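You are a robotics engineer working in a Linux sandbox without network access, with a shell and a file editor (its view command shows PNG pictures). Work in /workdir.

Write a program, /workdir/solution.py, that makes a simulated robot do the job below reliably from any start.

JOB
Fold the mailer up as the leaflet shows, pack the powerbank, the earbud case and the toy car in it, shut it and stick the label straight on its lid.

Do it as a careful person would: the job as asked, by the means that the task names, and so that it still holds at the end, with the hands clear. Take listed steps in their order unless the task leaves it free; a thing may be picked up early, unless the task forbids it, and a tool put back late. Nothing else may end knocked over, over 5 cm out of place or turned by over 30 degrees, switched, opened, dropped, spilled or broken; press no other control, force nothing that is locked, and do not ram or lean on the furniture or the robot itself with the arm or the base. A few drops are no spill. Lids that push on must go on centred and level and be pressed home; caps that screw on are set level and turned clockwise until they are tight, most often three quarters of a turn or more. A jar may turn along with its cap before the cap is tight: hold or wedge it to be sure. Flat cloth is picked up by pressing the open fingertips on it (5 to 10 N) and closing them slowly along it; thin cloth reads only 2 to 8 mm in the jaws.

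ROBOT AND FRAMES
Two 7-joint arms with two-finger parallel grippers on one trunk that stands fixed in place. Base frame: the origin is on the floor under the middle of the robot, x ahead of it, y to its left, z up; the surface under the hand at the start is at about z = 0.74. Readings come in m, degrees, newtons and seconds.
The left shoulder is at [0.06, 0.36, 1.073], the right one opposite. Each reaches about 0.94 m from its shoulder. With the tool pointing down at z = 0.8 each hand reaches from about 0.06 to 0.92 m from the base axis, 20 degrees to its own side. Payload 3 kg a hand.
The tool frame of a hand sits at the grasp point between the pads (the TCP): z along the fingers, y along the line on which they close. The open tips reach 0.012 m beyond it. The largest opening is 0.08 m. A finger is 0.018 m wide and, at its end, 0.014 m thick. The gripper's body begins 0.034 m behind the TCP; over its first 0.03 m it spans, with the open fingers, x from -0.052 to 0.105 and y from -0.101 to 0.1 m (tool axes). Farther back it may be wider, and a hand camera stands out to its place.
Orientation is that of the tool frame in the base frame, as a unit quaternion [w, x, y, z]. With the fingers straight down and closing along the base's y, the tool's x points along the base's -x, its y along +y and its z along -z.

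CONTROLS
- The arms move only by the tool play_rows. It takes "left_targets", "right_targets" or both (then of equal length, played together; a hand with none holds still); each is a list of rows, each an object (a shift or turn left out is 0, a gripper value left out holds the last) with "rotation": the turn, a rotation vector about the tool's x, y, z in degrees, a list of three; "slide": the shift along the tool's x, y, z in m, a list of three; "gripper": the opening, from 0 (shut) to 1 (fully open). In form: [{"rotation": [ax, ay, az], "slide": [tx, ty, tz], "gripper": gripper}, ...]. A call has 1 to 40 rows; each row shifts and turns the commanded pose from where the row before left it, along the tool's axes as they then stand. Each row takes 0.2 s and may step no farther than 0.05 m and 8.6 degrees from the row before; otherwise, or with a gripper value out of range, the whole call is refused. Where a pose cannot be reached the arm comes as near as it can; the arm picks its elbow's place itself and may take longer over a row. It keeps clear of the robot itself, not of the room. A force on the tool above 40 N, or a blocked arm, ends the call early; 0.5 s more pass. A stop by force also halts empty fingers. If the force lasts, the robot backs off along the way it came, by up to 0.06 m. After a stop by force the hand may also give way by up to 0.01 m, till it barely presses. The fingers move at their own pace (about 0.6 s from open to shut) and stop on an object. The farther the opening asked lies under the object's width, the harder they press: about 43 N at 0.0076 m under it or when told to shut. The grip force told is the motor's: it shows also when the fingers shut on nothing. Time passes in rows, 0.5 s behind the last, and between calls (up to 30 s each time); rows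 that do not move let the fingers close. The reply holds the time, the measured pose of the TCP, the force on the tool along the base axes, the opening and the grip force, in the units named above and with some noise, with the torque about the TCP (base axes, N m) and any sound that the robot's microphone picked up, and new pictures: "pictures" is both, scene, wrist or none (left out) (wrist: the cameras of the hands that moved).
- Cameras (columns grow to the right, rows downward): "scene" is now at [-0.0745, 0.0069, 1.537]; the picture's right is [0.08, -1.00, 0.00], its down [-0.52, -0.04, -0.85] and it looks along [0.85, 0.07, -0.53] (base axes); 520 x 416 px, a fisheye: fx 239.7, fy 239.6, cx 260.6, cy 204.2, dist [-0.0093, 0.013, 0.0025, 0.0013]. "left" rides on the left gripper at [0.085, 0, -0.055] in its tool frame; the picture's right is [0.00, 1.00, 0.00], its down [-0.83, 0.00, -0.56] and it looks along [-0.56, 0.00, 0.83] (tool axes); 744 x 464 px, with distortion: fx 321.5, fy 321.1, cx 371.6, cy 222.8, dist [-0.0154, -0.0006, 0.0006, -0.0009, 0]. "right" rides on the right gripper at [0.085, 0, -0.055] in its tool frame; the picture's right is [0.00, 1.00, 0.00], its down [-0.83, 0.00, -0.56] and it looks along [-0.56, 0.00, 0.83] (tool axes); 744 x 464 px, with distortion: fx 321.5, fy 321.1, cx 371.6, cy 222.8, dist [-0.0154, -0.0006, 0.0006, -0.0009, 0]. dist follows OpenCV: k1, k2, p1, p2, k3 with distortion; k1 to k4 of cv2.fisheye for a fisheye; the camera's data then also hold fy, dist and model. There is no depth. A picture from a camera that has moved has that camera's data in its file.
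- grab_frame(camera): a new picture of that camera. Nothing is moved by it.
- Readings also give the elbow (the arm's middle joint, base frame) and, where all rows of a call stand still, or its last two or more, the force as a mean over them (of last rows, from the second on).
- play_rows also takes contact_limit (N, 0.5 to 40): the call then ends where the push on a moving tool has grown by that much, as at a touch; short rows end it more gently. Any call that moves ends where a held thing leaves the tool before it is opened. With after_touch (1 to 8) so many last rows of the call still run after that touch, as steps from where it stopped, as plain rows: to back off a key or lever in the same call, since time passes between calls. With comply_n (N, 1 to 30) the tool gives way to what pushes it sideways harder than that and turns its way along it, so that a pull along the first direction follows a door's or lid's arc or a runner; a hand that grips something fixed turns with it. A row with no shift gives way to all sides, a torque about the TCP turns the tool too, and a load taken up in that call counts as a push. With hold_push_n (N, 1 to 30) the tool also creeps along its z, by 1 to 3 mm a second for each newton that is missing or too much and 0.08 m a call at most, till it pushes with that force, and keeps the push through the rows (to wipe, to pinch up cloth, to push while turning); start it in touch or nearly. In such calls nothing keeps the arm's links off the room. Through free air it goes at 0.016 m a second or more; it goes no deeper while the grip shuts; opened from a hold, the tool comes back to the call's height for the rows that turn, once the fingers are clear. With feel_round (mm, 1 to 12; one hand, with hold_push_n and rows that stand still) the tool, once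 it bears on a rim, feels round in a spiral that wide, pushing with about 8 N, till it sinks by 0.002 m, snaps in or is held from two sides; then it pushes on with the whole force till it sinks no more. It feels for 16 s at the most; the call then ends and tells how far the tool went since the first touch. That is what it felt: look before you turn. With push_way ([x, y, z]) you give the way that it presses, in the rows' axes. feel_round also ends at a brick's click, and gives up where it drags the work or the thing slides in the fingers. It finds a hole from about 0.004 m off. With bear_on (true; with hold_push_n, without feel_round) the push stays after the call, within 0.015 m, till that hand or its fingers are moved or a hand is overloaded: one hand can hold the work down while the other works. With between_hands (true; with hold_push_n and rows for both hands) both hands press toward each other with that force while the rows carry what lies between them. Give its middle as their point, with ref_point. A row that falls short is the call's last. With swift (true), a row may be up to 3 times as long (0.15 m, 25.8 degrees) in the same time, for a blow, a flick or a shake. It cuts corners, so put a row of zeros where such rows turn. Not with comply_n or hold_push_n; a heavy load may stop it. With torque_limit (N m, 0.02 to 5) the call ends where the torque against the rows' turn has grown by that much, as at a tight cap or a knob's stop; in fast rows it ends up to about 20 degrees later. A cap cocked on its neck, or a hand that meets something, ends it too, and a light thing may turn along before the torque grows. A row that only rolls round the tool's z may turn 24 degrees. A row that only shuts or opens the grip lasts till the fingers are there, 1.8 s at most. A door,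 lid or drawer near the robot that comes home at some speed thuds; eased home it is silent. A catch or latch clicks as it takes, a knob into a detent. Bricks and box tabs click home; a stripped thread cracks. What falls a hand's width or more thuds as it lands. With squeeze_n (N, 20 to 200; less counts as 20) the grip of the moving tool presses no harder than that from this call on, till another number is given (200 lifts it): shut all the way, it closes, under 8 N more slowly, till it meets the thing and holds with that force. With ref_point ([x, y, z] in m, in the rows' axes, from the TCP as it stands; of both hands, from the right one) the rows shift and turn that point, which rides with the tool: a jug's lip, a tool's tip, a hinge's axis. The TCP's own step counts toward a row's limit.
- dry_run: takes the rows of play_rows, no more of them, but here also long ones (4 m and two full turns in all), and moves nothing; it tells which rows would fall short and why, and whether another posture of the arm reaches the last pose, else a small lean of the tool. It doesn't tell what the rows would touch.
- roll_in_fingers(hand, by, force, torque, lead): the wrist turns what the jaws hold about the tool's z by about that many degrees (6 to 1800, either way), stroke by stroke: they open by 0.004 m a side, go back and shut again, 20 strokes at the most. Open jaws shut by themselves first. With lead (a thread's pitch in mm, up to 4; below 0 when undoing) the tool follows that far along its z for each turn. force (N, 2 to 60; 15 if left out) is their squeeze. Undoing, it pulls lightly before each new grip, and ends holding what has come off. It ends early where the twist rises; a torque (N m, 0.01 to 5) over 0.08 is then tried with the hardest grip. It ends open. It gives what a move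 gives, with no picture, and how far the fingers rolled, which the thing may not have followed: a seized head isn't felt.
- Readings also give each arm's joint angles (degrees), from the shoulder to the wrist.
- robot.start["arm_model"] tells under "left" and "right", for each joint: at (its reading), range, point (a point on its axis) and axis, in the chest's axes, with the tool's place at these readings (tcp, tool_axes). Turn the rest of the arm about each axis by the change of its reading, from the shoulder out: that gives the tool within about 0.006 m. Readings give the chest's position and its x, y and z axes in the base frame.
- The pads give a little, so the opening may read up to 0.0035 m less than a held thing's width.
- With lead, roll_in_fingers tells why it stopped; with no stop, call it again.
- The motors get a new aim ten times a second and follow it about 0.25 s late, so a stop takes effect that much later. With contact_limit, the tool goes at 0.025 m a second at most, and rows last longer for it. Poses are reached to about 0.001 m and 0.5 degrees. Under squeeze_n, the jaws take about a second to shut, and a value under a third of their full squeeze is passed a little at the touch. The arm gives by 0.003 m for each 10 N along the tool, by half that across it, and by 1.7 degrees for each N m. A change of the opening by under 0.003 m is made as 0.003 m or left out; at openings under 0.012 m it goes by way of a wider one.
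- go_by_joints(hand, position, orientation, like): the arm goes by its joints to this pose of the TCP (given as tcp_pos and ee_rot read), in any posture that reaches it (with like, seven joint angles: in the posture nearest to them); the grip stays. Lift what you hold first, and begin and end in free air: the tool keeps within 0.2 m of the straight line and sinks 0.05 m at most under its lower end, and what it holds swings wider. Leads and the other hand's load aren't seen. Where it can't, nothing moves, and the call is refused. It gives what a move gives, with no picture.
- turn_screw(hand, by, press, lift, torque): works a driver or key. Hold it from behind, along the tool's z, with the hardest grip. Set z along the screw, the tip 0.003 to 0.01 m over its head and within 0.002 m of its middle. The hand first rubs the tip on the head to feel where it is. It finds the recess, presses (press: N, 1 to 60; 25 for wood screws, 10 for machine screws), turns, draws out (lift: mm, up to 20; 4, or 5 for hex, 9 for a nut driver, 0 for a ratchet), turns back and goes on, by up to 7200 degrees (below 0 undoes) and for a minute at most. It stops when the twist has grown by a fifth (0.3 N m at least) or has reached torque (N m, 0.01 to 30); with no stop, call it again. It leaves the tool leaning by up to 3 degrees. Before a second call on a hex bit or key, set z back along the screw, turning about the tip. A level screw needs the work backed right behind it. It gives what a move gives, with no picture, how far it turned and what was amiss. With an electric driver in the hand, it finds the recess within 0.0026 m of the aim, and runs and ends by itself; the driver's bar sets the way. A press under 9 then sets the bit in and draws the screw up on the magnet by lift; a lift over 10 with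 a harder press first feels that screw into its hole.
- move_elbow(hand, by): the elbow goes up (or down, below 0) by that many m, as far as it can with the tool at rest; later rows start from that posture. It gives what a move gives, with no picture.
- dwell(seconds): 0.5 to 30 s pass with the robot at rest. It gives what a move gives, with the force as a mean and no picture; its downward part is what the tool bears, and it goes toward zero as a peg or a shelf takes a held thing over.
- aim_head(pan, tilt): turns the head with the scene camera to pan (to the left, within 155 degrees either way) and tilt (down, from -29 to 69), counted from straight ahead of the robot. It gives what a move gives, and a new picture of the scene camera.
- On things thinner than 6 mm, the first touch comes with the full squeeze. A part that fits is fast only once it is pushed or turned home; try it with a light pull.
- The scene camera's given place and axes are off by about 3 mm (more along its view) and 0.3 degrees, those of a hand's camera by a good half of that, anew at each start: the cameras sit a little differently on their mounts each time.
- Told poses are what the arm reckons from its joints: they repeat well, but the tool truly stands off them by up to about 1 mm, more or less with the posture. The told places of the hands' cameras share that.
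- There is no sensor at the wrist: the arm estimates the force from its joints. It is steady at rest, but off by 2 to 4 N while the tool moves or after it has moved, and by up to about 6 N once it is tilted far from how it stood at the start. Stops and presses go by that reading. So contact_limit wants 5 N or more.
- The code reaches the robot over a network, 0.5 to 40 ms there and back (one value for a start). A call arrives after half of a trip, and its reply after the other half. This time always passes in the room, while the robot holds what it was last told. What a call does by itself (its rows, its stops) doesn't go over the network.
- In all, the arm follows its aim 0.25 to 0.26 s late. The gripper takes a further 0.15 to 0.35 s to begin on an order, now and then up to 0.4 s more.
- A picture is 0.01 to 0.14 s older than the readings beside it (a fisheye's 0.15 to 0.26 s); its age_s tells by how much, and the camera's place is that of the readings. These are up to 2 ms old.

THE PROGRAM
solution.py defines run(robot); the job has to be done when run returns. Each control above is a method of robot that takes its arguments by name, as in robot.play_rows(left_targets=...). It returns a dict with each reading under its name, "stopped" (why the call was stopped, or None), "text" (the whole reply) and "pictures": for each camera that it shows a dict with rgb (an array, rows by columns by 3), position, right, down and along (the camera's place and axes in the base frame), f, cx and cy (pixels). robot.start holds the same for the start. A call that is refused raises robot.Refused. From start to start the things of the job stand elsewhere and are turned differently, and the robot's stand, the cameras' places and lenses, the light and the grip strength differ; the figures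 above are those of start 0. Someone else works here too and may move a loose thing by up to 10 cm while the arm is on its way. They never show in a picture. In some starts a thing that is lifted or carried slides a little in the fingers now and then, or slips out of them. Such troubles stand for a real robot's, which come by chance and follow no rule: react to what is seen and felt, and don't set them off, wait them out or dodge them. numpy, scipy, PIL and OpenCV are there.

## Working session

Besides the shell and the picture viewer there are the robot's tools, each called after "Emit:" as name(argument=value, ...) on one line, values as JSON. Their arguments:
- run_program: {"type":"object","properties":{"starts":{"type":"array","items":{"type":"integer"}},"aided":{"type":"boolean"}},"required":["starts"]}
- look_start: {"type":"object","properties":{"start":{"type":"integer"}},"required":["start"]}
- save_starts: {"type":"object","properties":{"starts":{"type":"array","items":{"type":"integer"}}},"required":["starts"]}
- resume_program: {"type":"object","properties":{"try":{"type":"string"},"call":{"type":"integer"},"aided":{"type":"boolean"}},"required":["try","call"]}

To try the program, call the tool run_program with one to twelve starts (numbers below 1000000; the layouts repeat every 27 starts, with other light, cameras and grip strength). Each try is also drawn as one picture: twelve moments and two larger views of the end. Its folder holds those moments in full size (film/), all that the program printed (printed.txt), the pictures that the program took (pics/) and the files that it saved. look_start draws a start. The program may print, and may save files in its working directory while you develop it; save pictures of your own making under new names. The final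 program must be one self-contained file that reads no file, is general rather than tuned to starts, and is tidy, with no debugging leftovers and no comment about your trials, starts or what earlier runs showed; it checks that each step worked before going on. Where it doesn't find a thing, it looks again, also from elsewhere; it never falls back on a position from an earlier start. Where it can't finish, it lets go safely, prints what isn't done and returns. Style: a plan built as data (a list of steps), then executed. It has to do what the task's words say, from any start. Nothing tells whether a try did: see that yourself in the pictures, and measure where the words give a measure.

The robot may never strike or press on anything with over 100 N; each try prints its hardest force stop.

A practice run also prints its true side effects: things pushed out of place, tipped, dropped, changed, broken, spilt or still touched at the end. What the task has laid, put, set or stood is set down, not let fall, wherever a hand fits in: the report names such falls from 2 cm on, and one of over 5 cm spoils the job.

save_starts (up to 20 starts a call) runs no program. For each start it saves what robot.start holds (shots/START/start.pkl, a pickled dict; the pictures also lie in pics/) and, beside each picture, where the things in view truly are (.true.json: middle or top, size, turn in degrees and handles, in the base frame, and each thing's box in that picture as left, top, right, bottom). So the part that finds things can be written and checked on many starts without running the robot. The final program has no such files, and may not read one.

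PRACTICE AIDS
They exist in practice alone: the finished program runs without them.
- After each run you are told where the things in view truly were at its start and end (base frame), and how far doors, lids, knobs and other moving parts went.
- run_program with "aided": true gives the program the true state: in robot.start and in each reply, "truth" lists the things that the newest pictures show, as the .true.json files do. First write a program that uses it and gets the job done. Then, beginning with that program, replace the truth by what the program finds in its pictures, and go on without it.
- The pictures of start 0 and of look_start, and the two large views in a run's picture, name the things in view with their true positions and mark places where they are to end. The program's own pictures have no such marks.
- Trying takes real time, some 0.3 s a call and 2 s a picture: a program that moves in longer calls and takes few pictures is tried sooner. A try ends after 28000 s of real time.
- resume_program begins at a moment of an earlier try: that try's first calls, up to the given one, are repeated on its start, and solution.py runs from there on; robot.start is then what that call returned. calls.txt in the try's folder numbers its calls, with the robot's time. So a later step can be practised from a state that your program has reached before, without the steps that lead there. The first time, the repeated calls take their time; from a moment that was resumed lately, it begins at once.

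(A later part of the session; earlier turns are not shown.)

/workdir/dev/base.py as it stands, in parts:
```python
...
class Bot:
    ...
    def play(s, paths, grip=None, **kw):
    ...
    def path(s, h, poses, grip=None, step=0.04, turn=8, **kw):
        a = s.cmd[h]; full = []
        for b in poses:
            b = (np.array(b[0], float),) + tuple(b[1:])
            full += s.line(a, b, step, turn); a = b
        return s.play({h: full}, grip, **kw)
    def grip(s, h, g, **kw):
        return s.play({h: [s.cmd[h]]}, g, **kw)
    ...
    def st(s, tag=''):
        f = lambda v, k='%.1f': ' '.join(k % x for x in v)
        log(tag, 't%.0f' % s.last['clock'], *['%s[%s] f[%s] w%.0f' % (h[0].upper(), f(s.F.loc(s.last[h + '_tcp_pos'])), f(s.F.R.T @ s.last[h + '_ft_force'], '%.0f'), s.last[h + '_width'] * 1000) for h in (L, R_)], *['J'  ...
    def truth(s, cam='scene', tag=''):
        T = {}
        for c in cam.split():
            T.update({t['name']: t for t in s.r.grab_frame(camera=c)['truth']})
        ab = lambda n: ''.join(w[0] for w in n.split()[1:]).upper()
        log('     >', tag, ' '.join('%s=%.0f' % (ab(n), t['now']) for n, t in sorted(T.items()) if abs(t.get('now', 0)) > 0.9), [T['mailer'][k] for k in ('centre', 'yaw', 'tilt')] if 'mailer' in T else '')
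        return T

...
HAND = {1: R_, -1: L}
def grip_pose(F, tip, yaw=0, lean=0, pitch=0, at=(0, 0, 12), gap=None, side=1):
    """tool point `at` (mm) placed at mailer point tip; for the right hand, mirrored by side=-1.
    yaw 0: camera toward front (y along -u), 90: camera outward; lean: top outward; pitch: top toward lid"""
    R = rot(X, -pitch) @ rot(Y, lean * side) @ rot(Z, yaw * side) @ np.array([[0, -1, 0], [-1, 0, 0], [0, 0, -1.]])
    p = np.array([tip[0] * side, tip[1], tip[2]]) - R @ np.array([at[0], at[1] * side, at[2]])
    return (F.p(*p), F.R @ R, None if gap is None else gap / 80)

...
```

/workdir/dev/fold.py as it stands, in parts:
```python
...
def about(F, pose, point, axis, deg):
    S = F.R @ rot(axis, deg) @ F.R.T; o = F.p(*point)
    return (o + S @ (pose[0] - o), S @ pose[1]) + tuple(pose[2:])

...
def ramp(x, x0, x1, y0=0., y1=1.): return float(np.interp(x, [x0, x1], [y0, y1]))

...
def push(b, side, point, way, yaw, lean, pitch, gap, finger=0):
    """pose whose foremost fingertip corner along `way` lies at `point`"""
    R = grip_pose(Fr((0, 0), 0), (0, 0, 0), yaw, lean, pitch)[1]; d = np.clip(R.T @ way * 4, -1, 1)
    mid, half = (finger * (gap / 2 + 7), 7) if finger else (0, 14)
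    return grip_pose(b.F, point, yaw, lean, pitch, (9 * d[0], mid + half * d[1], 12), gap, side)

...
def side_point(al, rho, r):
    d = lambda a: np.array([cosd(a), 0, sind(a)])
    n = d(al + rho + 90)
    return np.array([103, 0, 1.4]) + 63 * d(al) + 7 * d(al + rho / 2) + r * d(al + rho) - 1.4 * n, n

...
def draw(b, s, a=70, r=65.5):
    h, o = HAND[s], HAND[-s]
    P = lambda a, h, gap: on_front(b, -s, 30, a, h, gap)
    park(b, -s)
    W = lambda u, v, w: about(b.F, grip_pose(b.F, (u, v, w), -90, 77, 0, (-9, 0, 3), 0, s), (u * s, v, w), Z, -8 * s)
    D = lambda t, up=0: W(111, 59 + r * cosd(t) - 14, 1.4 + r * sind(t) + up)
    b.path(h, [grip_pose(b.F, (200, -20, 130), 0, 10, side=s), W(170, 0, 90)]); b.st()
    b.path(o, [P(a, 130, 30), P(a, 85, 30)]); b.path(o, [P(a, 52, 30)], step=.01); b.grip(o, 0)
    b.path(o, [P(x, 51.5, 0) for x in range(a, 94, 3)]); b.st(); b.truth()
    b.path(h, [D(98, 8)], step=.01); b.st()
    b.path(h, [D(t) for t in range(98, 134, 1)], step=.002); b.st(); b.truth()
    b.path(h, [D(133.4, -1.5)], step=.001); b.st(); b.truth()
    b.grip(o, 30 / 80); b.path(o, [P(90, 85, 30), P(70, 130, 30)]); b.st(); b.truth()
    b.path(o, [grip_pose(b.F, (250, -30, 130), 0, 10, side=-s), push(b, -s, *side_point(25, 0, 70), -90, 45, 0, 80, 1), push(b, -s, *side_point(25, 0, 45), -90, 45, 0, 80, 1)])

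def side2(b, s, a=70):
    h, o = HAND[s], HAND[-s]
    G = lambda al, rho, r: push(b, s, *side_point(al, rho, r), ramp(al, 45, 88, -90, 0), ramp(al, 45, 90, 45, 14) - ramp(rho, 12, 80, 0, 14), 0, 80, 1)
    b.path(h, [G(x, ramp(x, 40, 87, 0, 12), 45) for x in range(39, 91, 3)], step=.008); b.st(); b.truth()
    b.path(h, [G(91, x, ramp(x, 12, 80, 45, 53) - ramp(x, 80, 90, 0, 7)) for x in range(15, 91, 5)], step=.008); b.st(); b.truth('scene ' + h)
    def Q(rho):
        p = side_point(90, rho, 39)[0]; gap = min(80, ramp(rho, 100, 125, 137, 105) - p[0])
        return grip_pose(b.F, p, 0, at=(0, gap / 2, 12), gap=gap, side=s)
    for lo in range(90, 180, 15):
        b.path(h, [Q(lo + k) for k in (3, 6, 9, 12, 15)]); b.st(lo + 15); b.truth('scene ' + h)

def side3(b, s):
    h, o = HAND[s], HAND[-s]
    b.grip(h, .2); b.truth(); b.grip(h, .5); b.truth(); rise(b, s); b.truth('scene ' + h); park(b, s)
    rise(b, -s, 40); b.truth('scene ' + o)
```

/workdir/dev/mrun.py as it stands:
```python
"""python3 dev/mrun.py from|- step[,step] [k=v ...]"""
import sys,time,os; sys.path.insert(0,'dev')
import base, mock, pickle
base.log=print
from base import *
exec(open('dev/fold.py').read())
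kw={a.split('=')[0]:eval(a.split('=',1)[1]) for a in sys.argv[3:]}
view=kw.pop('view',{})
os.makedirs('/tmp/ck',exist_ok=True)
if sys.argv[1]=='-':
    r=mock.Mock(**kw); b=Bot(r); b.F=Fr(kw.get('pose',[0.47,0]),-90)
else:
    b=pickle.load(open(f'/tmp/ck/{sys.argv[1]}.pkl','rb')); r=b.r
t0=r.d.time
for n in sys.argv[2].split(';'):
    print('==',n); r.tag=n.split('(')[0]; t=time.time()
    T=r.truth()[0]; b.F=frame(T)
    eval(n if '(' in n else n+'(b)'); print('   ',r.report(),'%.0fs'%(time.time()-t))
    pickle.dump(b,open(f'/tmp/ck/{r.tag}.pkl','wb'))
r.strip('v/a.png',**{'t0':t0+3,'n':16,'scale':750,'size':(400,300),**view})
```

Emit:
resume_program(try="028_start25", call=164, aided=true)

```text
start 25: the program ran to its end; ended at 344 s after 53 calls; force stops 1, the hardest at 47 N; side effects: none; picture: runs/029_start25/film.png
truly, at the start (base frame, m): mailer middle [0.426, 0.036, 0.741], turned -91.0 degrees; powerbank middle [0.518, 0.45, 0.75], turned 143.0 degrees; mailer inside top [0.43, 0.036, 0.743], turned -91.0 degrees; earbud case middle [0.543, 0.284, 0.751], turned 46.0 degrees; toy car middle [0.377, 0.463, 0.752], turned 3.0 degrees; label middle [0.57, -0.261, 0.815], turned -58.0 degrees; mailer lid middle [0.605, 0.033, 0.741], turned to -0.0 degrees (shut 90.0, open 0.0); mailer back wall middle [0.516, 0.035, 0.741], turned to -0.0 degrees (shut 90.0, open 0.0); mailer right lid wing middle [0.604, -0.082, 0.741], turned to 0.0 degrees (shut 90.0, open 0.0); mailer right back ear middle [0.513, -0.092, 0.741], turned to 0.0 degrees (shut 90.0, open 0.0); mailer tuck flap middle [0.691, 0.032, 0.741], turned to -0.0 degrees (shut 90.0, open 0.0); mailer left lid wing middle [0.608, 0.148, 0.741], turned to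 0.0 degrees (shut 90.0, open 0.0); mailer left back ear middle [0.517, 0.161, 0.741], turned to 0.0 degrees (shut 90.0, open 0.0); mailer right outer wall middle [0.424, -0.099, 0.741], turned to -0.0 degrees (shut 90.0, open 0.0); mailer right wall top middle [0.423, -0.134, 0.741], turned to 0.0 degrees (shut 90.0, open 0.0); label feeder middle [0.604, -0.24, 0.777], turned -58.0 degrees
truly, at the end (base frame, m): mailer middle [0.429, 0.111, 0.741], turned -90.0 degrees; powerbank middle [0.518, 0.45, 0.75], turned 143.0 degrees; mailer inside top [0.433, 0.111, 0.743], turned -90.0 degrees; earbud case middle [0.543, 0.284, 0.751], turned 46.0 degrees; toy car middle [0.377, 0.463, 0.752], turned 3.0 degrees; label middle [0.57, -0.261, 0.815], turned -58.0 degrees; mailer left front ear middle [0.384, 0.219, 0.778], turned to 71.7 degrees (shut 90.0, open 0.0); mailer left back ear middle [0.477, 0.221, 0.779], turned to 68.4 degrees (shut 90.0, open 0.0); mailer left outer wall middle [0.428, 0.246, 0.742], turned to 0.1 degrees (shut 90.0, open 0.0); mailer left lid wing middle [0.535, 0.227, 0.853], turned to 0.2 degrees (shut 90.0, open 0.0); mailer left wall top middle [0.428, 0.281, 0.742], turned to 0.1 degrees (shut 90.0, open 0.0); mailer left inner wall middle [0.428, 0.315, 0.742], turned to 0.3 degrees (shut 90.0, open 0.0); mailer front wall middle [0.36, 0.111, 0.771], turned to 71.7 degrees (shut 90.0, open 0.0); mailer back wall middle [0.5, 0.111, 0.771], turned to 67.3 degrees (shut 90.0, open 0.0); mailer lid middle [0.535, 0.111, 0.852], turned to -0.8 degrees (shut 90.0, open 0.0); mailer right inner wall middle [0.43, -0.091, 0.764], turned to 1.1 degrees (shut 90.0, open 0.0)
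truly, parts that move: mailer lid turns from 90 (shut) to 0 (open) degrees: -0 at the start, -0.8 to -0 on the way, -0.8 at the end; mailer back wall turns from 90 (shut) to 0 (open) degrees: -0 at the start, -0 to 91 on the way, 67.3 at the end; mailer right lid wing turns from 90 (shut) to 0 (open) degrees: 0 at the start, 0 to 0 on the way, 0 at the end; mailer right back ear turns from 90 (shut) to 0 (open) degrees: 0 at the start, 0 to 87.8 on the way, 72.9 at the end; mailer tuck flap turns from 90 (shut) to 0 (open) degrees: -0 at the start, -0 to 0.7 on the way, 0.7 at the end; mailer left lid wing turns from 90 (shut) to 0 (open) degrees: 0 at the start, 0 to 0.2 on the way, 0.2 at the end; mailer left back ear turns from 90 (shut) to 0 (open) degrees: 0 at the start, 0 to 73.9 on the way, 68.4 at the end; mailer right outer wall turns from 90 (shut) to 0 (open) degrees: -0 at the start, -0 to 87.1 on the way, 5.2 at the end
```

```bash
cd /workdir && ./last 220
```

```text
/workdir/runs/029_start25
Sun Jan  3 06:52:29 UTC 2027
== draw(b,-1)
     >  BW=57 FW=70 LBE=74 LFE=75 RBE=73 RFE=75 RIW=1 ROW=40 RWT=1 [[0.427, 0.11, 0.741], -90.0, 0]
 t290 L[-171.8 1.3 98.9] f[0 -2 1] w0 R[269.6 -20.0 161.8] f[-0 -0 -0] w80 Jl[81 -69 -117 155 14 30 51] Jr[46 -7 -17 156 -4 31 -12]
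 t297 L[-171.5 1.2 99.0] f[0 -2 1] w0 R[30.1 -57.4 52.5] f[-1 -1 -1] w3 Jl[81 -69 -117 155 14 30 51] Jr[36 29 17 128 -18 26 -23]
     >  FW=90 LBE=74 LFE=75 RBE=73 RFE=85 ROW=34 [[0.429, 0.111, 0.742], -90.0, 0]
 t299 L[-112.1 35.8 83.8] f[-1 -3 1] w0 R[30.1 -57.4 52.5] f[-0 -1 0] w3 Jl[94 -77 -117 150 16 20 51] Jr[36 29 17 128 -18 26 -23]
 t308 L[-111.9 1.5 59.3] f[1 2 2] w0 R[30.3 -57.4 52.2] f[1 -1 -0] w3 Jl[91 -78 -122 154 14 19 47] Jr[36 29 17 128 -18 26 -23]
     >  BW=90 FW=91 LBE=73 LFE=75 RBE=71 RFE=77 [[0.428, 0.11, 0.742], -90.0, 0]
 t308 L[-112.2 1.1 58.5] f[1 3 6] w0 R[30.2 -57.4 52.2] f[1 -1 -0] w3 Jl[91 -78 -122 154 14 19 47] Jr[36 29 17 128 -18 27 -23]
     >  BW=90 FW=91 LBE=73 LFE=75 RBE=71 RFE=75 [[0.428, 0.11, 0.742], -90.0, 0]
 t311 L[-112.3 0.8 58.4] f[0 3 6] w0 R[30.4 -102.7 122.6] f[2 -1 -0] w30 Jl[91 -78 -122 154 14 19 47] Jr[54 14 6 138 -47 26 12]
     >  BW=90 FW=91 LBE=72 LFE=74 RFE=75 [[0.428, 0.11, 0.742], -90.0, 0]
== side2(b,1)
     >  LBE=73 LFE=75 RFE=75 RIW=1 ROW=7 RWT=1 [[0.428, 0.11, 0.742], -90.0, 0]
 t322 L[-112.3 -0.1 58.3] f[1 0 5] w0 R[150.2 0.4 113.7] f[0 -0 -1] w80 Jl[91 -78 -122 153 14 19 47] Jr[47 12 -5 143 37 19 8]
     >  LBE=72 LFE=74 RBE=71 RFE=75 RWT=1 [[0.428, 0.11, 0.742], -90.0, 0]
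 t325 L[-112.2 -0.1 58.3] f[1 0 5] w0 R[98.0 0.6 80.9] f[-0 -1 -1] w80 Jl[91 -78 -122 153 14 19 47] Jr[62 22 -15 132 13 27 36]
     >  LBE=72 LFE=74 RBE=71 RFE=75 ROW=7 RWT=1 [[0.428, 0.11, 0.742], -90.0, 0]
105 t327 L[-112.2 -0.1 58.3] f[0 0 6] w0 R[94.7 0.4 71.1] f[0 -0 0] w71 Jl[91 -78 -122 153 14 19 47] Jr[62 24 -15 131 13 26 36]
     >  LBE=72 LFE=74 RBE=71 RFE=75 ROW=7 RWT=1 [[0.428, 0.11, 0.742], -90.0, 0]
120 t328 L[-112.3 -0.1 58.3] f[-0 0 5] w0 R[86.8 0.3 60.3] f[1 0 -2] w49 Jl[91 -78 -122 153 14 19 47] Jr[62 26 -14 130 14 26 36]
     >  LBE=72 LFE=74 RBE=71 RFE=75 ROW=7 RWT=1 [[0.428, 0.11, 0.741], -90.0, 0]
135 t330 L[-113.7 -0.3 57.9] f[-2 0 3] w0 R[86.1 0.5 57.7] f[4 -4 15] w37 Jl[91 -78 -123 153 14 19 47] Jr[62 27 -14 129 14 26 37]
     >  LBE=70 LFE=72 RBE=73 RFE=76 ROW=4 RWT=1 [[0.428, 0.11, 0.741], -90.0, 0]
150 t333 L[-114.1 -0.2 57.6] f[-3 1 2] w0 R[89.2 0.6 55.4] f[5 -7 26] w29 Jl[91 -78 -123 153 14 19 47] Jr[62 27 -14 130 14 26 37]
     >  LBE=69 LFE=72 RBE=74 RFE=77 RWT=1 [[0.428, 0.11, 0.741], -90.0, 0]
165 t334 L[-114.0 -0.2 57.7] f[-2 2 1] w0 R[93.1 0.4 55.0] f[6 -10 37] w22 Jl[91 -78 -123 153 14 19 47] Jr[62 27 -14 130 14 25 37]
     >  LBE=68 LFE=72 RBE=74 RFE=77 RWT=1 [[0.428, 0.11, 0.741], -90.0, 0]
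  ! ['stopped in row 3 (right hand): the force on the tool passed its limit at 47 N (the readings are from after the stop); the commanded pose is now the measured one']
180 t335 L[-114.6 1.1 58.5] f[-0 -1 0] w0 R[94.7 2.2 58.5] f[3 0 8] w15 Jl[91 -78 -122 153 14 19 47] Jr[62 26 -15 130 13 25 37]
     >  LBE=68 LFE=72 RBE=73 RFE=77 ROW=4 RWT=1 [[0.429, 0.111, 0.741], -90.0, 0]
== side3(b,1)
     >  LBE=68 LFE=71 RBE=73 RFE=77 ROW=4 RWT=1 [[0.429, 0.111, 0.741], -90.0, 0]
     >  LBE=68 LFE=71 RBE=74 RFE=77 ROW=4 RWT=1 [[0.429, 0.111, 0.741], -90.0, 0]
     >  LBE=69 LFE=72 RBE=73 RFE=75 ROW=5 RWT=1 [[0.429, 0.111, 0.741], -90.0, 0]
     >  BW=91 LBE=69 LFE=72 [[0.429, 0.111, 0.741], -90.0, 0]
     >  BW=67 FW=72 LBE=68 LFE=72 RIW=1 RWT=1 [[0.429, 0.111, 0.741], -90.0, 0]
```

```bash
cd /workdir && python3 - <<'E'
import re
s=open('dev/fold.py').read()
s=s.replace('''    b.path(o, [grip_pose(b.F, (250, -30, 130), 0, 10, side=-s), push(b, -s, *side_point(25, 0, 70), -90, 45, 0, 80, 1), push(b, -s, *side_point(25, 0, 45), -90, 45, 0, 80, 1)])
''','''    H = lambda al, rho=0, out=0: grip_pose(b.F, side_point(al, rho, 61)[0] + out * X, -90, 45, 0, (9, 47, -5), 80, -s)
    b.path(o, [grip_pose(b.F, (270, -30, 130), 0, 10, side=-s), H(45, 0, 70), H(16, 0, 28), H(16)]); b.truth()
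    b.path(o, [H(x) for x in range(16, 36, 3)], step=.008); b.truth()
''').replace("D(133.4, -1.5)","D(133.4, -4.5)")
open('dev/fold.py','w').write(s)
E
dev/mk "draw(b,-1);side2(b,1);side3(b,1)"
```

```text
(no output)
```

Emit:
resume_program(try="028_start25", call=164, aided=true)

```text
start 25: the program ran to its end; ended at 344 s after 56 calls; force stops 1, the hardest at 44 N; side effects: none; picture: runs/030_start25/film.png
truly, at the start (base frame, m): mailer middle [0.426, 0.036, 0.741], turned -91.0 degrees; powerbank middle [0.518, 0.45, 0.75], turned 143.0 degrees; mailer inside top [0.43, 0.036, 0.743], turned -91.0 degrees; earbud case middle [0.543, 0.284, 0.751], turned 46.0 degrees; toy car middle [0.377, 0.463, 0.752], turned 3.0 degrees; label middle [0.57, -0.261, 0.815], turned -58.0 degrees; mailer lid middle [0.605, 0.033, 0.741], turned to -0.0 degrees (shut 90.0, open 0.0); mailer back wall middle [0.516, 0.035, 0.741], turned to -0.0 degrees (shut 90.0, open 0.0); mailer right lid wing middle [0.604, -0.082, 0.741], turned to 0.0 degrees (shut 90.0, open 0.0); mailer right back ear middle [0.513, -0.092, 0.741], turned to 0.0 degrees (shut 90.0, open 0.0); mailer tuck flap middle [0.691, 0.032, 0.741], turned to -0.0 degrees (shut 90.0, open 0.0); mailer left lid wing middle [0.608, 0.148, 0.741], turned to 0.0 degrees (shut 90.0, open 0.0); mailer left back ear middle [0.517, 0.161, 0.741], turned to 0.0 degrees (shut 90.0, open 0.0); mailer right outer wall middle [0.424, -0.099, 0.741], turned to -0.0 degrees (shut 90.0, open 0.0); mailer right wall top middle [0.423, -0.134, 0.741], turned to 0.0 degrees (shut 90.0, open 0.0); label feeder middle [0.604, -0.24, 0.777], turned -58.0 degrees
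truly, at the end (base frame, m): mailer middle [0.43, 0.084, 0.742], turned -85.0 degrees; powerbank middle [0.518, 0.45, 0.75], turned 143.0 degrees; mailer inside top [0.434, 0.084, 0.743], turned -85.0 degrees; earbud case middle [0.543, 0.284, 0.751], turned 46.0 degrees; toy car middle [0.377, 0.463, 0.752], turned 3.0 degrees; label middle [0.57, -0.261, 0.815], turned -58.0 degrees; mailer left back ear middle [0.47, 0.202, 0.778], turned to 57.0 degrees (shut 90.0, open 0.0); mailer left front ear middle [0.375, 0.189, 0.778], turned to 66.9 degrees (shut 90.0, open 0.0); mailer left outer wall middle [0.418, 0.218, 0.742], turned to -0.0 degrees (shut 90.0, open 0.0); mailer left lid wing middle [0.525, 0.208, 0.853], turned to 0.2 degrees (shut 90.0, open 0.0); mailer left wall top middle [0.415, 0.253, 0.742], turned to 0.8 degrees (shut 90.0, open 0.0); mailer left inner wall middle [0.412, 0.287, 0.742], turned to 0.5 degrees (shut 90.0, open 0.0); mailer right inner wall middle [0.448, -0.117, 0.764], turned to 0.2 degrees (shut 90.0, open 0.0); mailer back wall middle [0.501, 0.09, 0.771], turned to 67.4 degrees (shut 90.0, open 0.0); mailer lid middle [0.535, 0.093, 0.853], turned to -0.3 degrees (shut 90.0, open 0.0); mailer front wall middle [0.361, 0.078, 0.771], turned to 71.7 degrees (shut 90.0, open 0.0)
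truly, parts that move: mailer lid turns from 90 (shut) to 0 (open) degrees: -0 at the start, -0.3 to -0 on the way, -0.3 at the end; mailer back wall turns from 90 (shut) to 0 (open) degrees: -0 at the start, -0 to 91.5 on the way, 67.4 at the end; mailer right lid wing turns from 90 (shut) to 0 (open) degrees: 0 at the start, 0 to 0 on the way, 0 at the end; mailer right back ear turns from 90 (shut) to 0 (open) degrees: 0 at the start, 0 to 73.5 on the way, 65 at the end; mailer tuck flap turns from 90 (shut) to 0 (open) degrees: -0 at the start, -0 to -0 on the way, -0 at the end; mailer left lid wing turns from 90 (shut) to 0 (open) degrees: 0 at the start, 0 to 0.2 on the way, 0.2 at the end; mailer left back ear turns from 90 (shut) to 0 (open) degrees: 0 at the start, 0 to 74.5 on the way, 57 at the end; mailer right outer wall turns from 90 (shut) to 0 (open) degrees: -0 at the start, -0 to 40.3 on the way, 2.4 at the end
```

```bash
cd /workdir && ./last 125
```

```text
/workdir/runs/030_start25
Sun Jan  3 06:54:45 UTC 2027
== draw(b,-1)
     >  BW=57 FW=70 LBE=74 LFE=75 RBE=73 RFE=75 RIW=1 ROW=40 RWT=1 [[0.427, 0.11, 0.741], -90.0, 0]
 t290 L[-171.5 0.7 99.4] f[1 -1 1] w0 R[269.6 -20.1 161.7] f[-1 -1 -0] w80 Jl[81 -69 -117 155 14 31 51] Jr[46 -7 -17 156 -4 3
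 t296 L[-171.3 0.8 99.4] f[-0 -2 1] w0 R[30.2 -57.6 52.2] f[5 -4 11] w3 Jl[81 -69 -117 155 14 31 51] Jr[35 29 18 128 -18 26 -
     >  BW=57 FW=90 LBE=74 LFE=75 RBE=73 RFE=85 ROW=34 RWT=1 [[0.429, 0.11, 0.742], -90.0, 0]
 t299 L[-111.8 36.4 84.0] f[0 -2 1] w0 R[30.3 -57.5 52.5] f[1 -1 -1] w3 Jl[94 -77 -118 150 14 20 52] Jr[35 29 18 128 -18 26 -
 t307 L[-112.7 1.6 59.3] f[1 0 4] w0 R[30.3 -57.5 52.3] f[1 -1 -2] w3 Jl[91 -78 -122 153 13 19 48] Jr[35 29 18 128 -18 26 -23
     >  BW=90 FW=91 LBE=72 LFE=75 RBE=71 RFE=77 ROW=8 [[0.428, 0.11, 0.742], -90.0, 0]
 t309 L[-112.3 0.9 57.5] f[-1 1 14] w0 R[30.3 -57.4 52.2] f[1 -0 -2] w3 Jl[92 -78 -123 153 13 19 47] Jr[35 29 18 128 -18 26 -
     >  BW=91 FW=91 LBE=73 LFE=76 RBE=71 RFE=75 ROW=4 [[0.428, 0.11, 0.742], -90.0, 0]
 t311 L[-112.2 1.0 57.4] f[-0 0 14] w0 R[30.1 -102.7 123.0] f[2 -0 -1] w30 Jl[92 -78 -123 153 13 19 47] Jr[53 14 6 138 -48 26
     >  BW=91 FW=91 LBE=73 LFE=76 RBE=71 RFE=75 [[0.428, 0.11, 0.742], -90.0, 0]
     >  BW=91 FW=91 LBE=74 LFE=77 RFE=75 RIW=2 ROW=2 RWT=2 [[0.428, 0.112, 0.741], -90.0, 0]
     >  BW=91 FW=91 LBE=74 LFE=77 RFE=75 ROW=5 [[0.428, 0.112, 0.741], -90.0, 0]
== side2(b,1)
     >  BW=91 FW=91 LBE=74 LFE=77 RFE=75 ROW=5 [[0.428, 0.112, 0.741], -90.0, 0]
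 t324 L[-110.6 -0.2 57.6] f[-0 1 15] w0 R[149.9 -0.8 113.3] f[1 -1 -1] w80 Jl[92 -78 -123 153 13 19 47] Jr[50 12 -7 143 38 19
     >  LBE=74 LFE=78 RBE=71 RFE=75 ROW=5 [[0.428, 0.112, 0.742], -90.0, 0]
 t328 L[-110.5 -0.2 57.6] f[-0 1 15] w0 R[97.2 -0.6 81.3] f[1 0 -1] w80 Jl[92 -78 -123 153 13 19 47] Jr[65 23 -18 132 16 27 3
     >  LBE=74 LFE=78 RBE=71 RFE=75 ROW=5 [[0.428, 0.112, 0.742], -90.0, 0]
105 t329 L[-110.5 -0.2 57.6] f[-0 1 14] w0 R[95.2 -0.1 71.3] f[1 -0 -1] w72 Jl[92 -78 -123 153 13 19 47] Jr[65 25 -17 131 16 
     >  BW=91 LBE=74 LFE=78 RBE=71 RFE=75 ROW=5 [[0.428, 0.112, 0.742], -90.0, 0]
120 t331 L[-110.5 -0.2 57.6] f[-0 1 14] w0 R[86.9 -0.4 60.5] f[-0 0 -1] w49 Jl[92 -78 -123 153 13 19 47] Jr[64 27 -16 130 17 
     >  BW=91 LBE=74 LFE=78 RBE=71 RFE=75 ROW=5 [[0.428, 0.112, 0.742], -90.0, 0]
135 t332 L[-110.9 0.2 57.3] f[-1 3 13] w0 R[85.9 0.1 58.8] f[4 -3 17] w38 Jl[92 -78 -123 153 13 19 47] Jr[65 27 -17 129 16 26
     >  BW=91 LBE=74 LFE=77 RBE=74 RFE=78 ROW=4 [[0.428, 0.112, 0.741], -90.0, 0]
150 t334 L[-111.5 0.1 56.9] f[-1 3 12] w0 R[88.9 0.3 54.3] f[3 -3 24] w30 Jl[92 -78 -123 153 13 19 47] Jr[65 28 -17 129 17 26
     >  BW=91 LBE=73 LFE=76 RBE=65 RFE=79 [[0.428, 0.112, 0.741], -90.0, 0]
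165 t336 L[-111.5 0.1 56.9] f[-1 3 11] w0 R[92.5 0.6 54.6] f[5 -7 36] w21 Jl[92 -78 -123 153 13 19 47] Jr[64 27 -16 130 17 26
     >  BW=91 LBE=73 LFE=76 RBE=65 RFE=80 [[0.428, 0.112, 0.741], -90.0, 0]
  ! ['stopped in row 3 (right hand): the force on the tool passed its limit at 44 N (the readings are from after the stop); t
180 t337 L[-111.9 0.6 58.3] f[0 -1 10] w0 R[94.2 1.7 54.5] f[-3 0 -1] w15 Jl[91 -78 -122 153 13 19 47] Jr[64 28 -17 130 17 26
     >  BW=91 LBE=69 LFE=72 RBE=65 RFE=84 ROW=4 [[0.428, 0.11, 0.741], -90.0, 0]
== side3(b,1)
     >  BW=91 LBE=69 LFE=72 RBE=65 RFE=84 ROW=4 [[0.428, 0.11, 0.741], -90.0, 0]
     >  BW=91 LBE=69 LFE=72 RBE=65 RFE=84 ROW=4 [[0.428, 0.11, 0.741], -90.0, 0]
     >  BW=92 LBE=58 LFE=67 RBE=65 RFE=82 ROW=2 [[0.427, 0.1, 0.741], -90.0, 0]
     >  BW=67 LBE=57 LFE=67 RBE=65 RFE=73 [[0.43, 0.084, 0.742], -85.0, 0]
     >  BW=67 FW=72 LBE=57 LFE=67 [[0.43, 0.084, 0.742], -85.0, 0]
```

```bash
cd /workdir && python3 - <<'E'
import re
s=open('dev/fold.py').read()
a=s.index('def side2'); b=s.index('def side3')
s=s[:a]+'''def side_pinch(b, s, al, rho, r, gap, off=0):
    p, n = side_point(al, rho, r)
    return grip_pose(b.F, p + (1.4 + off) * n, 0, 90 - al - rho, 0, (0, 0, 0), gap, s)

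def draw2(b, s, r=64.5):
    h, o = HAND[s], HAND[-s]
    P = lambda *a: side_pinch(b, -s, *a)
    b.path(o, [push(b, -s, *side_point(33, 0, 90), -90, 45, 0, 80, 1), P(42, 0, 95, 40)]); b.path(o, [P(40, 0, 48, 40)], step=.01); b.grip(o, 0)
    b.path(o, [P(x, ramp(x, 40, 86, 0, 10), 48, 0) for x in range(42, 87, 2)]); b.st(); b.truth()
    W = lambda u, w, gap: about(b.F, grip_pose(b.F, (u, 0, w), -90, 80, 0, (-9, 0, 3), gap, s), (u * s, 0, w), Z, -4 * s)
    D = lambda gap, up=0: W(112, 1.4 + np.sqrt(r * r - (45 - gap / 2) ** 2) + up, gap)
    b.path(h, [grip_pose(b.F, (200, -20, 130), 0, 10, side=s), W(170, 85, 80)]); b.st()
    b.path(h, [D(80, 7)], step=.01); b.path(h, [D(80)], step=.0012); b.st(); b.truth()
    for gs in (range(76, 39, -4), range(36, -1, -4)):
        b.play({h: [D(g + k)[:2] + (g / 80,) for g in gs for k in (2, 0)]}); b.st(); b.truth()
    b.path(h, [D(0, -3)], step=.001); b.st(); b.truth()

def side2(b, s, a=70):
    h, o = HAND[s], HAND[-s]
    G = lambda al, rho, r: push(b, s, *side_point(al, rho, r), 0, 14 - ramp(rho, 12, 80, 0, 14), 0, 80, 1)
    b.grip(h, 1); b.path(h, [G(80, 10, 45)], step=.008); b.truth()
    b.path(h, [G(91, x, ramp(x, 12, 80, 45, 53) - ramp(x, 80, 90, 0, 7)) for x in range(15, 91, 5)], step=.008); b.st(); b.truth('scene ' + h)
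    def Q(rho):
        p = side_point(90, rho, 39)[0]; gap = min(80, ramp(rho, 100, 125, 137, 105) - p[0])
        return grip_pose(b.F, p, 0, at=(0, gap / 2, 12), gap=gap, side=s)
    for lo in range(90, 180, 15):
        b.path(h, [Q(lo + k) for k in (3, 6, 9, 12, 15)]); b.st(lo + 15); b.truth('scene ' + h)

'''+s[b:]
open('dev/fold.py','w').write(s)
E
python3 dev/mrun.py side1 "draw2(b,-1);side2(b,1)" "view=dict(el=30,az=0,scale=900)" | grep -v '^1[0-6]' | cut -c1-200
```

```text
== draw2(b,-1)
  ! ['stopped in row 22 (right hand): force over 40 N']
 t276 L[-23.6 -87.8 81.3] f[0 0 0] w30 R[112.1 -0.1 124.6] f[-3 -0 -0] w-0
     >  BW=67 FW=74 LBE=82 LFE=85 RBE=81 RFE=84 RIW=14 ROW=68 RWT=11 [[0.4248, 0.1234, 0.7414], -90.1, 0]
 t281 L[-171.4 -0.1 94.4] f[0 0 0] w80 R[111.8 0.0 123.6] f[2 0 7] w2
 t285 L[-113.4 -0.1 75.1] f[0 0 0] w80 R[111.7 0.1 123.3] f[2 0 6] w2
     >  BW=66 FW=74 LBE=82 LFE=85 RBE=82 RFE=85 RIW=14 ROW=67 RWT=11 [[0.425, 0.1263, 0.7414], -90.1, 0]
 t289 L[-113.6 -0.3 71.4] f[0 0 0] w40 R[112.1 0.0 125.1] f[-6 1 -3] w1
     >  BW=70 FW=74 LBE=77 LFE=82 RBE=84 RFE=85 RIW=10 ROW=73 RWT=9 [[0.4255, 0.1192, 0.7412], -90.3, 0]
 t294 L[-113.5 0.5 57.8] f[-1 2 2] w-0 R[111.7 -0.2 123.4] f[8 -1 5] w-0
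     >  BW=67 FW=88 LBE=82 LFE=83 RBE=82 RFE=88 RIW=14 ROW=68 RWT=10 [[0.4225, 0.1233, 0.7417], -89.1, 0]
 t295 L[-113.7 0.7 55.2] f[-1 3 5] w-0 R[111.9 -0.6 124.1] f[2 -5 2] w0
     >  BW=67 FW=92 LBE=80 LFE=78 RBE=82 RFE=90 RIW=12 ROW=71 RWT=9 [[0.4217, 0.1206, 0.7415], -89.0, 0]
    R.tip|right inner wall:75.9 L.body|left lid wing:0.9 L.tip|left back ear:7.7 L.fing|left back ear:4.4 L.tip|left front ear:7.6 L.fing|left front ear:5.3 peak {'l': 16, 'r': 74}
    {'lim': (3, 'lJ4=171@277.0'), 'arm': (0.008, 'body-body@275.4'), 'err': (0, 'r@295.0')} gap 0 L.body-R.mount@275.0 6s
== side2(b,1)
     >  BW=66 FW=92 LBE=80 LFE=78 RBE=82 RFE=89 RIW=2 ROW=41 [[0.421, 0.1208, 0.7414], -89.0, 0]
 t303 L[-103.3 4.9 55.2] f[-1 1 5] w-0 R[96.5 0.1 79.7] f[1 0 4] w80
     >  BW=65 FW=92 LBE=82 LFE=82 RBE=82 RFE=88 RIW=98 ROW=9 RWT=11 [[0.4207, 0.1234, 0.7414], -88.9, 0]
     >  BW=65 FW=92 LBE=82 LFE=82 RBE=82 RFE=88 RIW=111 ROW=5 RWT=11 [[0.4207, 0.1234, 0.7414], -88.9, 0]
     >  BW=65 FW=92 LBE=82 LFE=82 RBE=82 RFE=88 RIW=129 ROW=13 RWT=11 [[0.4207, 0.1234, 0.7414], -88.9, 0]
     >  BW=65 FW=92 LBE=82 LFE=82 RBE=82 RFE=88 RIW=139 ROW=18 RWT=11 [[0.4207, 0.1234, 0.7414], -88.9, 0]
     >  BW=65 FW=92 LBE=82 LFE=82 RBE=85 RFE=88 RIW=146 ROW=22 RWT=11 [[0.4206, 0.1234, 0.7414], -88.9, 0]
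     >  BW=65 FW=92 LBE=82 LFE=82 RBE=84 RFE=89 RIW=152 ROW=21 RWT=12 [[0.4206, 0.1234, 0.7414], -88.9, 0]
180 t312 L[-103.2 5.0 55.0] f[-0 2 4] w-0 R[98.4 0.1 35.0] f[-1 0 3] w10
     >  BW=65 FW=92 LBE=82 LFE=82 RBE=82 RFE=89 RIW=155 ROW=22 RWT=12 [[0.4206, 0.1234, 0.7414], -88.9, 0]
    L.fing|left front ear:4.5 L.tip|left front ear:2.0 L.tip|left back ear:2.6 R.tip|right inner wall:5.3 L.body|left lid wing:0.1 L.fing|left back ear:1.2 peak {'l': 9, 'r': 9}
    {'lim': (29, 'rJ4=145@297.6'), 'arm': (0.108, 'cam-body@306.0'), 'err': (0, 'r@311.2')} gap 100 L.body-R.body@302.0 3s
```

```bash
cd /workdir && python3 - <<'E'
s=open('dev/fold.py').read()
l1='''    b.path(o, [push(b, -s, *side_point(33, 0, 90), -90, 45, 0, 80, 1), P(42, 0, 95, 40)]); b.path(o, [P(40, 0, 48, 40)], step=.01); b.grip(o, 0)
    b.path(o, [P(x, ramp(x, 40, 86, 0, 10), 48, 0) for x in range(42, 87, 2)]); b.st(); b.truth()
'''
l2='''    b.path(h, [grip_pose(b.F, (200, -20, 130), 0, 10, side=s), W(170, 85, 80)]); b.st()
'''
s=s.replace(l1,'').replace(l2,l2+l1)
open('dev/fold.py','w').write(s)
E
python3 dev/mrun.py side1 "draw2(b,-1);side2(b,1)" "view=dict(el=30,az=0,scale=900)" | grep -v '^1[0-6]' | cut -c1-200
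```

```text
== draw2(b,-1)
 t271 L[-171.4 -0.1 94.4] f[0 0 0] w80 R[212.1 -46.7 70.0] f[0 0 0] w80
  ! ['stopped in row 22 (right hand): force over 40 N']
 t281 L[-171.4 -0.1 94.4] f[0 0 0] w80 R[112.1 -0.1 124.6] f[-3 -0 -0] w-0
     >  BW=67 FW=74 LBE=82 LFE=85 RBE=81 RFE=84 RIW=14 ROW=68 RWT=11 [[0.4248, 0.1234, 0.7414], -90.1, 0]
 t285 L[-113.4 -0.1 75.1] f[0 0 0] w80 R[111.7 0.1 123.5] f[2 1 5] w2
     >  BW=66 FW=74 LBE=82 LFE=85 RBE=81 RFE=85 RIW=14 ROW=66 RWT=11 [[0.4251, 0.1266, 0.7414], -90.1, 0]
 t289 L[-113.6 -0.4 71.3] f[-1 -1 5] w40 R[111.7 0.1 123.5] f[2 0 5] w2
     >  BW=69 FW=74 LBE=80 LFE=85 LLW=-4 L=-2 RBE=82 RFE=85 RIW=14 ROW=68 RWT=10 [[0.4253, 0.1251, 0.7414], -90.2, 0]
 t294 L[-113.5 0.5 57.8] f[0 4 6] w-0 R[111.8 -0.4 123.6] f[8 -1 5] w0
     >  BW=67 FW=88 LBE=82 LFE=84 RBE=82 RFE=88 RIW=12 ROW=70 RWT=9 [[0.4225, 0.1233, 0.7414], -89.2, 0]
 t295 L[-113.6 0.7 55.2] f[0 4 5] w-0 R[112.1 -0.6 125.3] f[-6 -4 -4] w0
     >  BW=67 FW=92 LBE=80 LFE=77 RBE=82 RFE=90 RIW=11 ROW=73 RWT=9 [[0.422, 0.119, 0.7412], -89.1, 0]
    R.tip|right inner wall:78.1 L.body|left lid wing:1.5 L.tip|left back ear:10.0 L.tip|left front ear:9.4 L.fing|left front ear:4.4 L.fing|left back ear:3.4 peak {'l': 17, 'r': 86}
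    {'lim': (3, 'lJ4=171@266.6'), 'arm': (0.142, 'cam-body@283.0'), 'err': (0, 'r@295.0')} gap 1000  5s
== side2(b,1)
     >  BW=66 FW=92 LBE=80 LFE=77 RBE=82 RFE=89 RIW=2 ROW=41 [[0.4212, 0.1192, 0.7414], -89.0, 0]
 t303 L[-104.8 4.6 55.1] f[-0 2 5] w-0 R[96.5 0.1 79.7] f[1 -0 4] w80
     >  BW=65 FW=92 LBE=82 LFE=80 RBE=82 RFE=88 RIW=98 ROW=9 RWT=11 [[0.4209, 0.1222, 0.7414], -88.9, 0]
     >  BW=65 FW=92 LBE=82 LFE=80 RBE=82 RFE=88 RIW=111 ROW=4 RWT=11 [[0.4208, 0.1222, 0.7414], -88.9, 0]
     >  BW=65 FW=92 LBE=82 LFE=80 RBE=82 RFE=88 RIW=129 ROW=13 RWT=11 [[0.4208, 0.1222, 0.7414], -88.9, 0]
     >  BW=65 FW=92 LBE=82 LFE=80 RBE=82 RFE=88 RIW=139 ROW=18 RWT=11 [[0.4208, 0.1222, 0.7414], -88.9, 0]
     >  BW=65 FW=92 LBE=82 LFE=80 RBE=85 RFE=88 RIW=146 ROW=22 RWT=11 [[0.4208, 0.1221, 0.7414], -88.8, 0]
     >  BW=64 FW=92 LBE=82 LFE=80 RBE=84 RFE=89 RIW=152 ROW=21 RWT=12 [[0.4208, 0.1221, 0.7414], -88.8, 0]
180 t312 L[-104.8 4.6 54.9] f[-0 2 4] w-0 R[98.4 0.1 35.0] f[-1 0 3] w10
     >  BW=64 FW=92 LBE=82 LFE=80 RBE=82 RFE=89 RIW=155 ROW=22 RWT=12 [[0.4207, 0.1221, 0.7414], -88.8, 0]
    L.tip|left front ear:3.4 L.tip|left back ear:3.5 R.tip|right inner wall:5.1 L.fing|left front ear:3.6 peak {'l': 9, 'r': 10}
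    {'lim': (29, 'rJ4=145@297.6'), 'arm': (0.11, 'cam-body@306.0'), 'err': (0, 'r@311.2')} gap 100 L.body-R.body@302.0 3s
```

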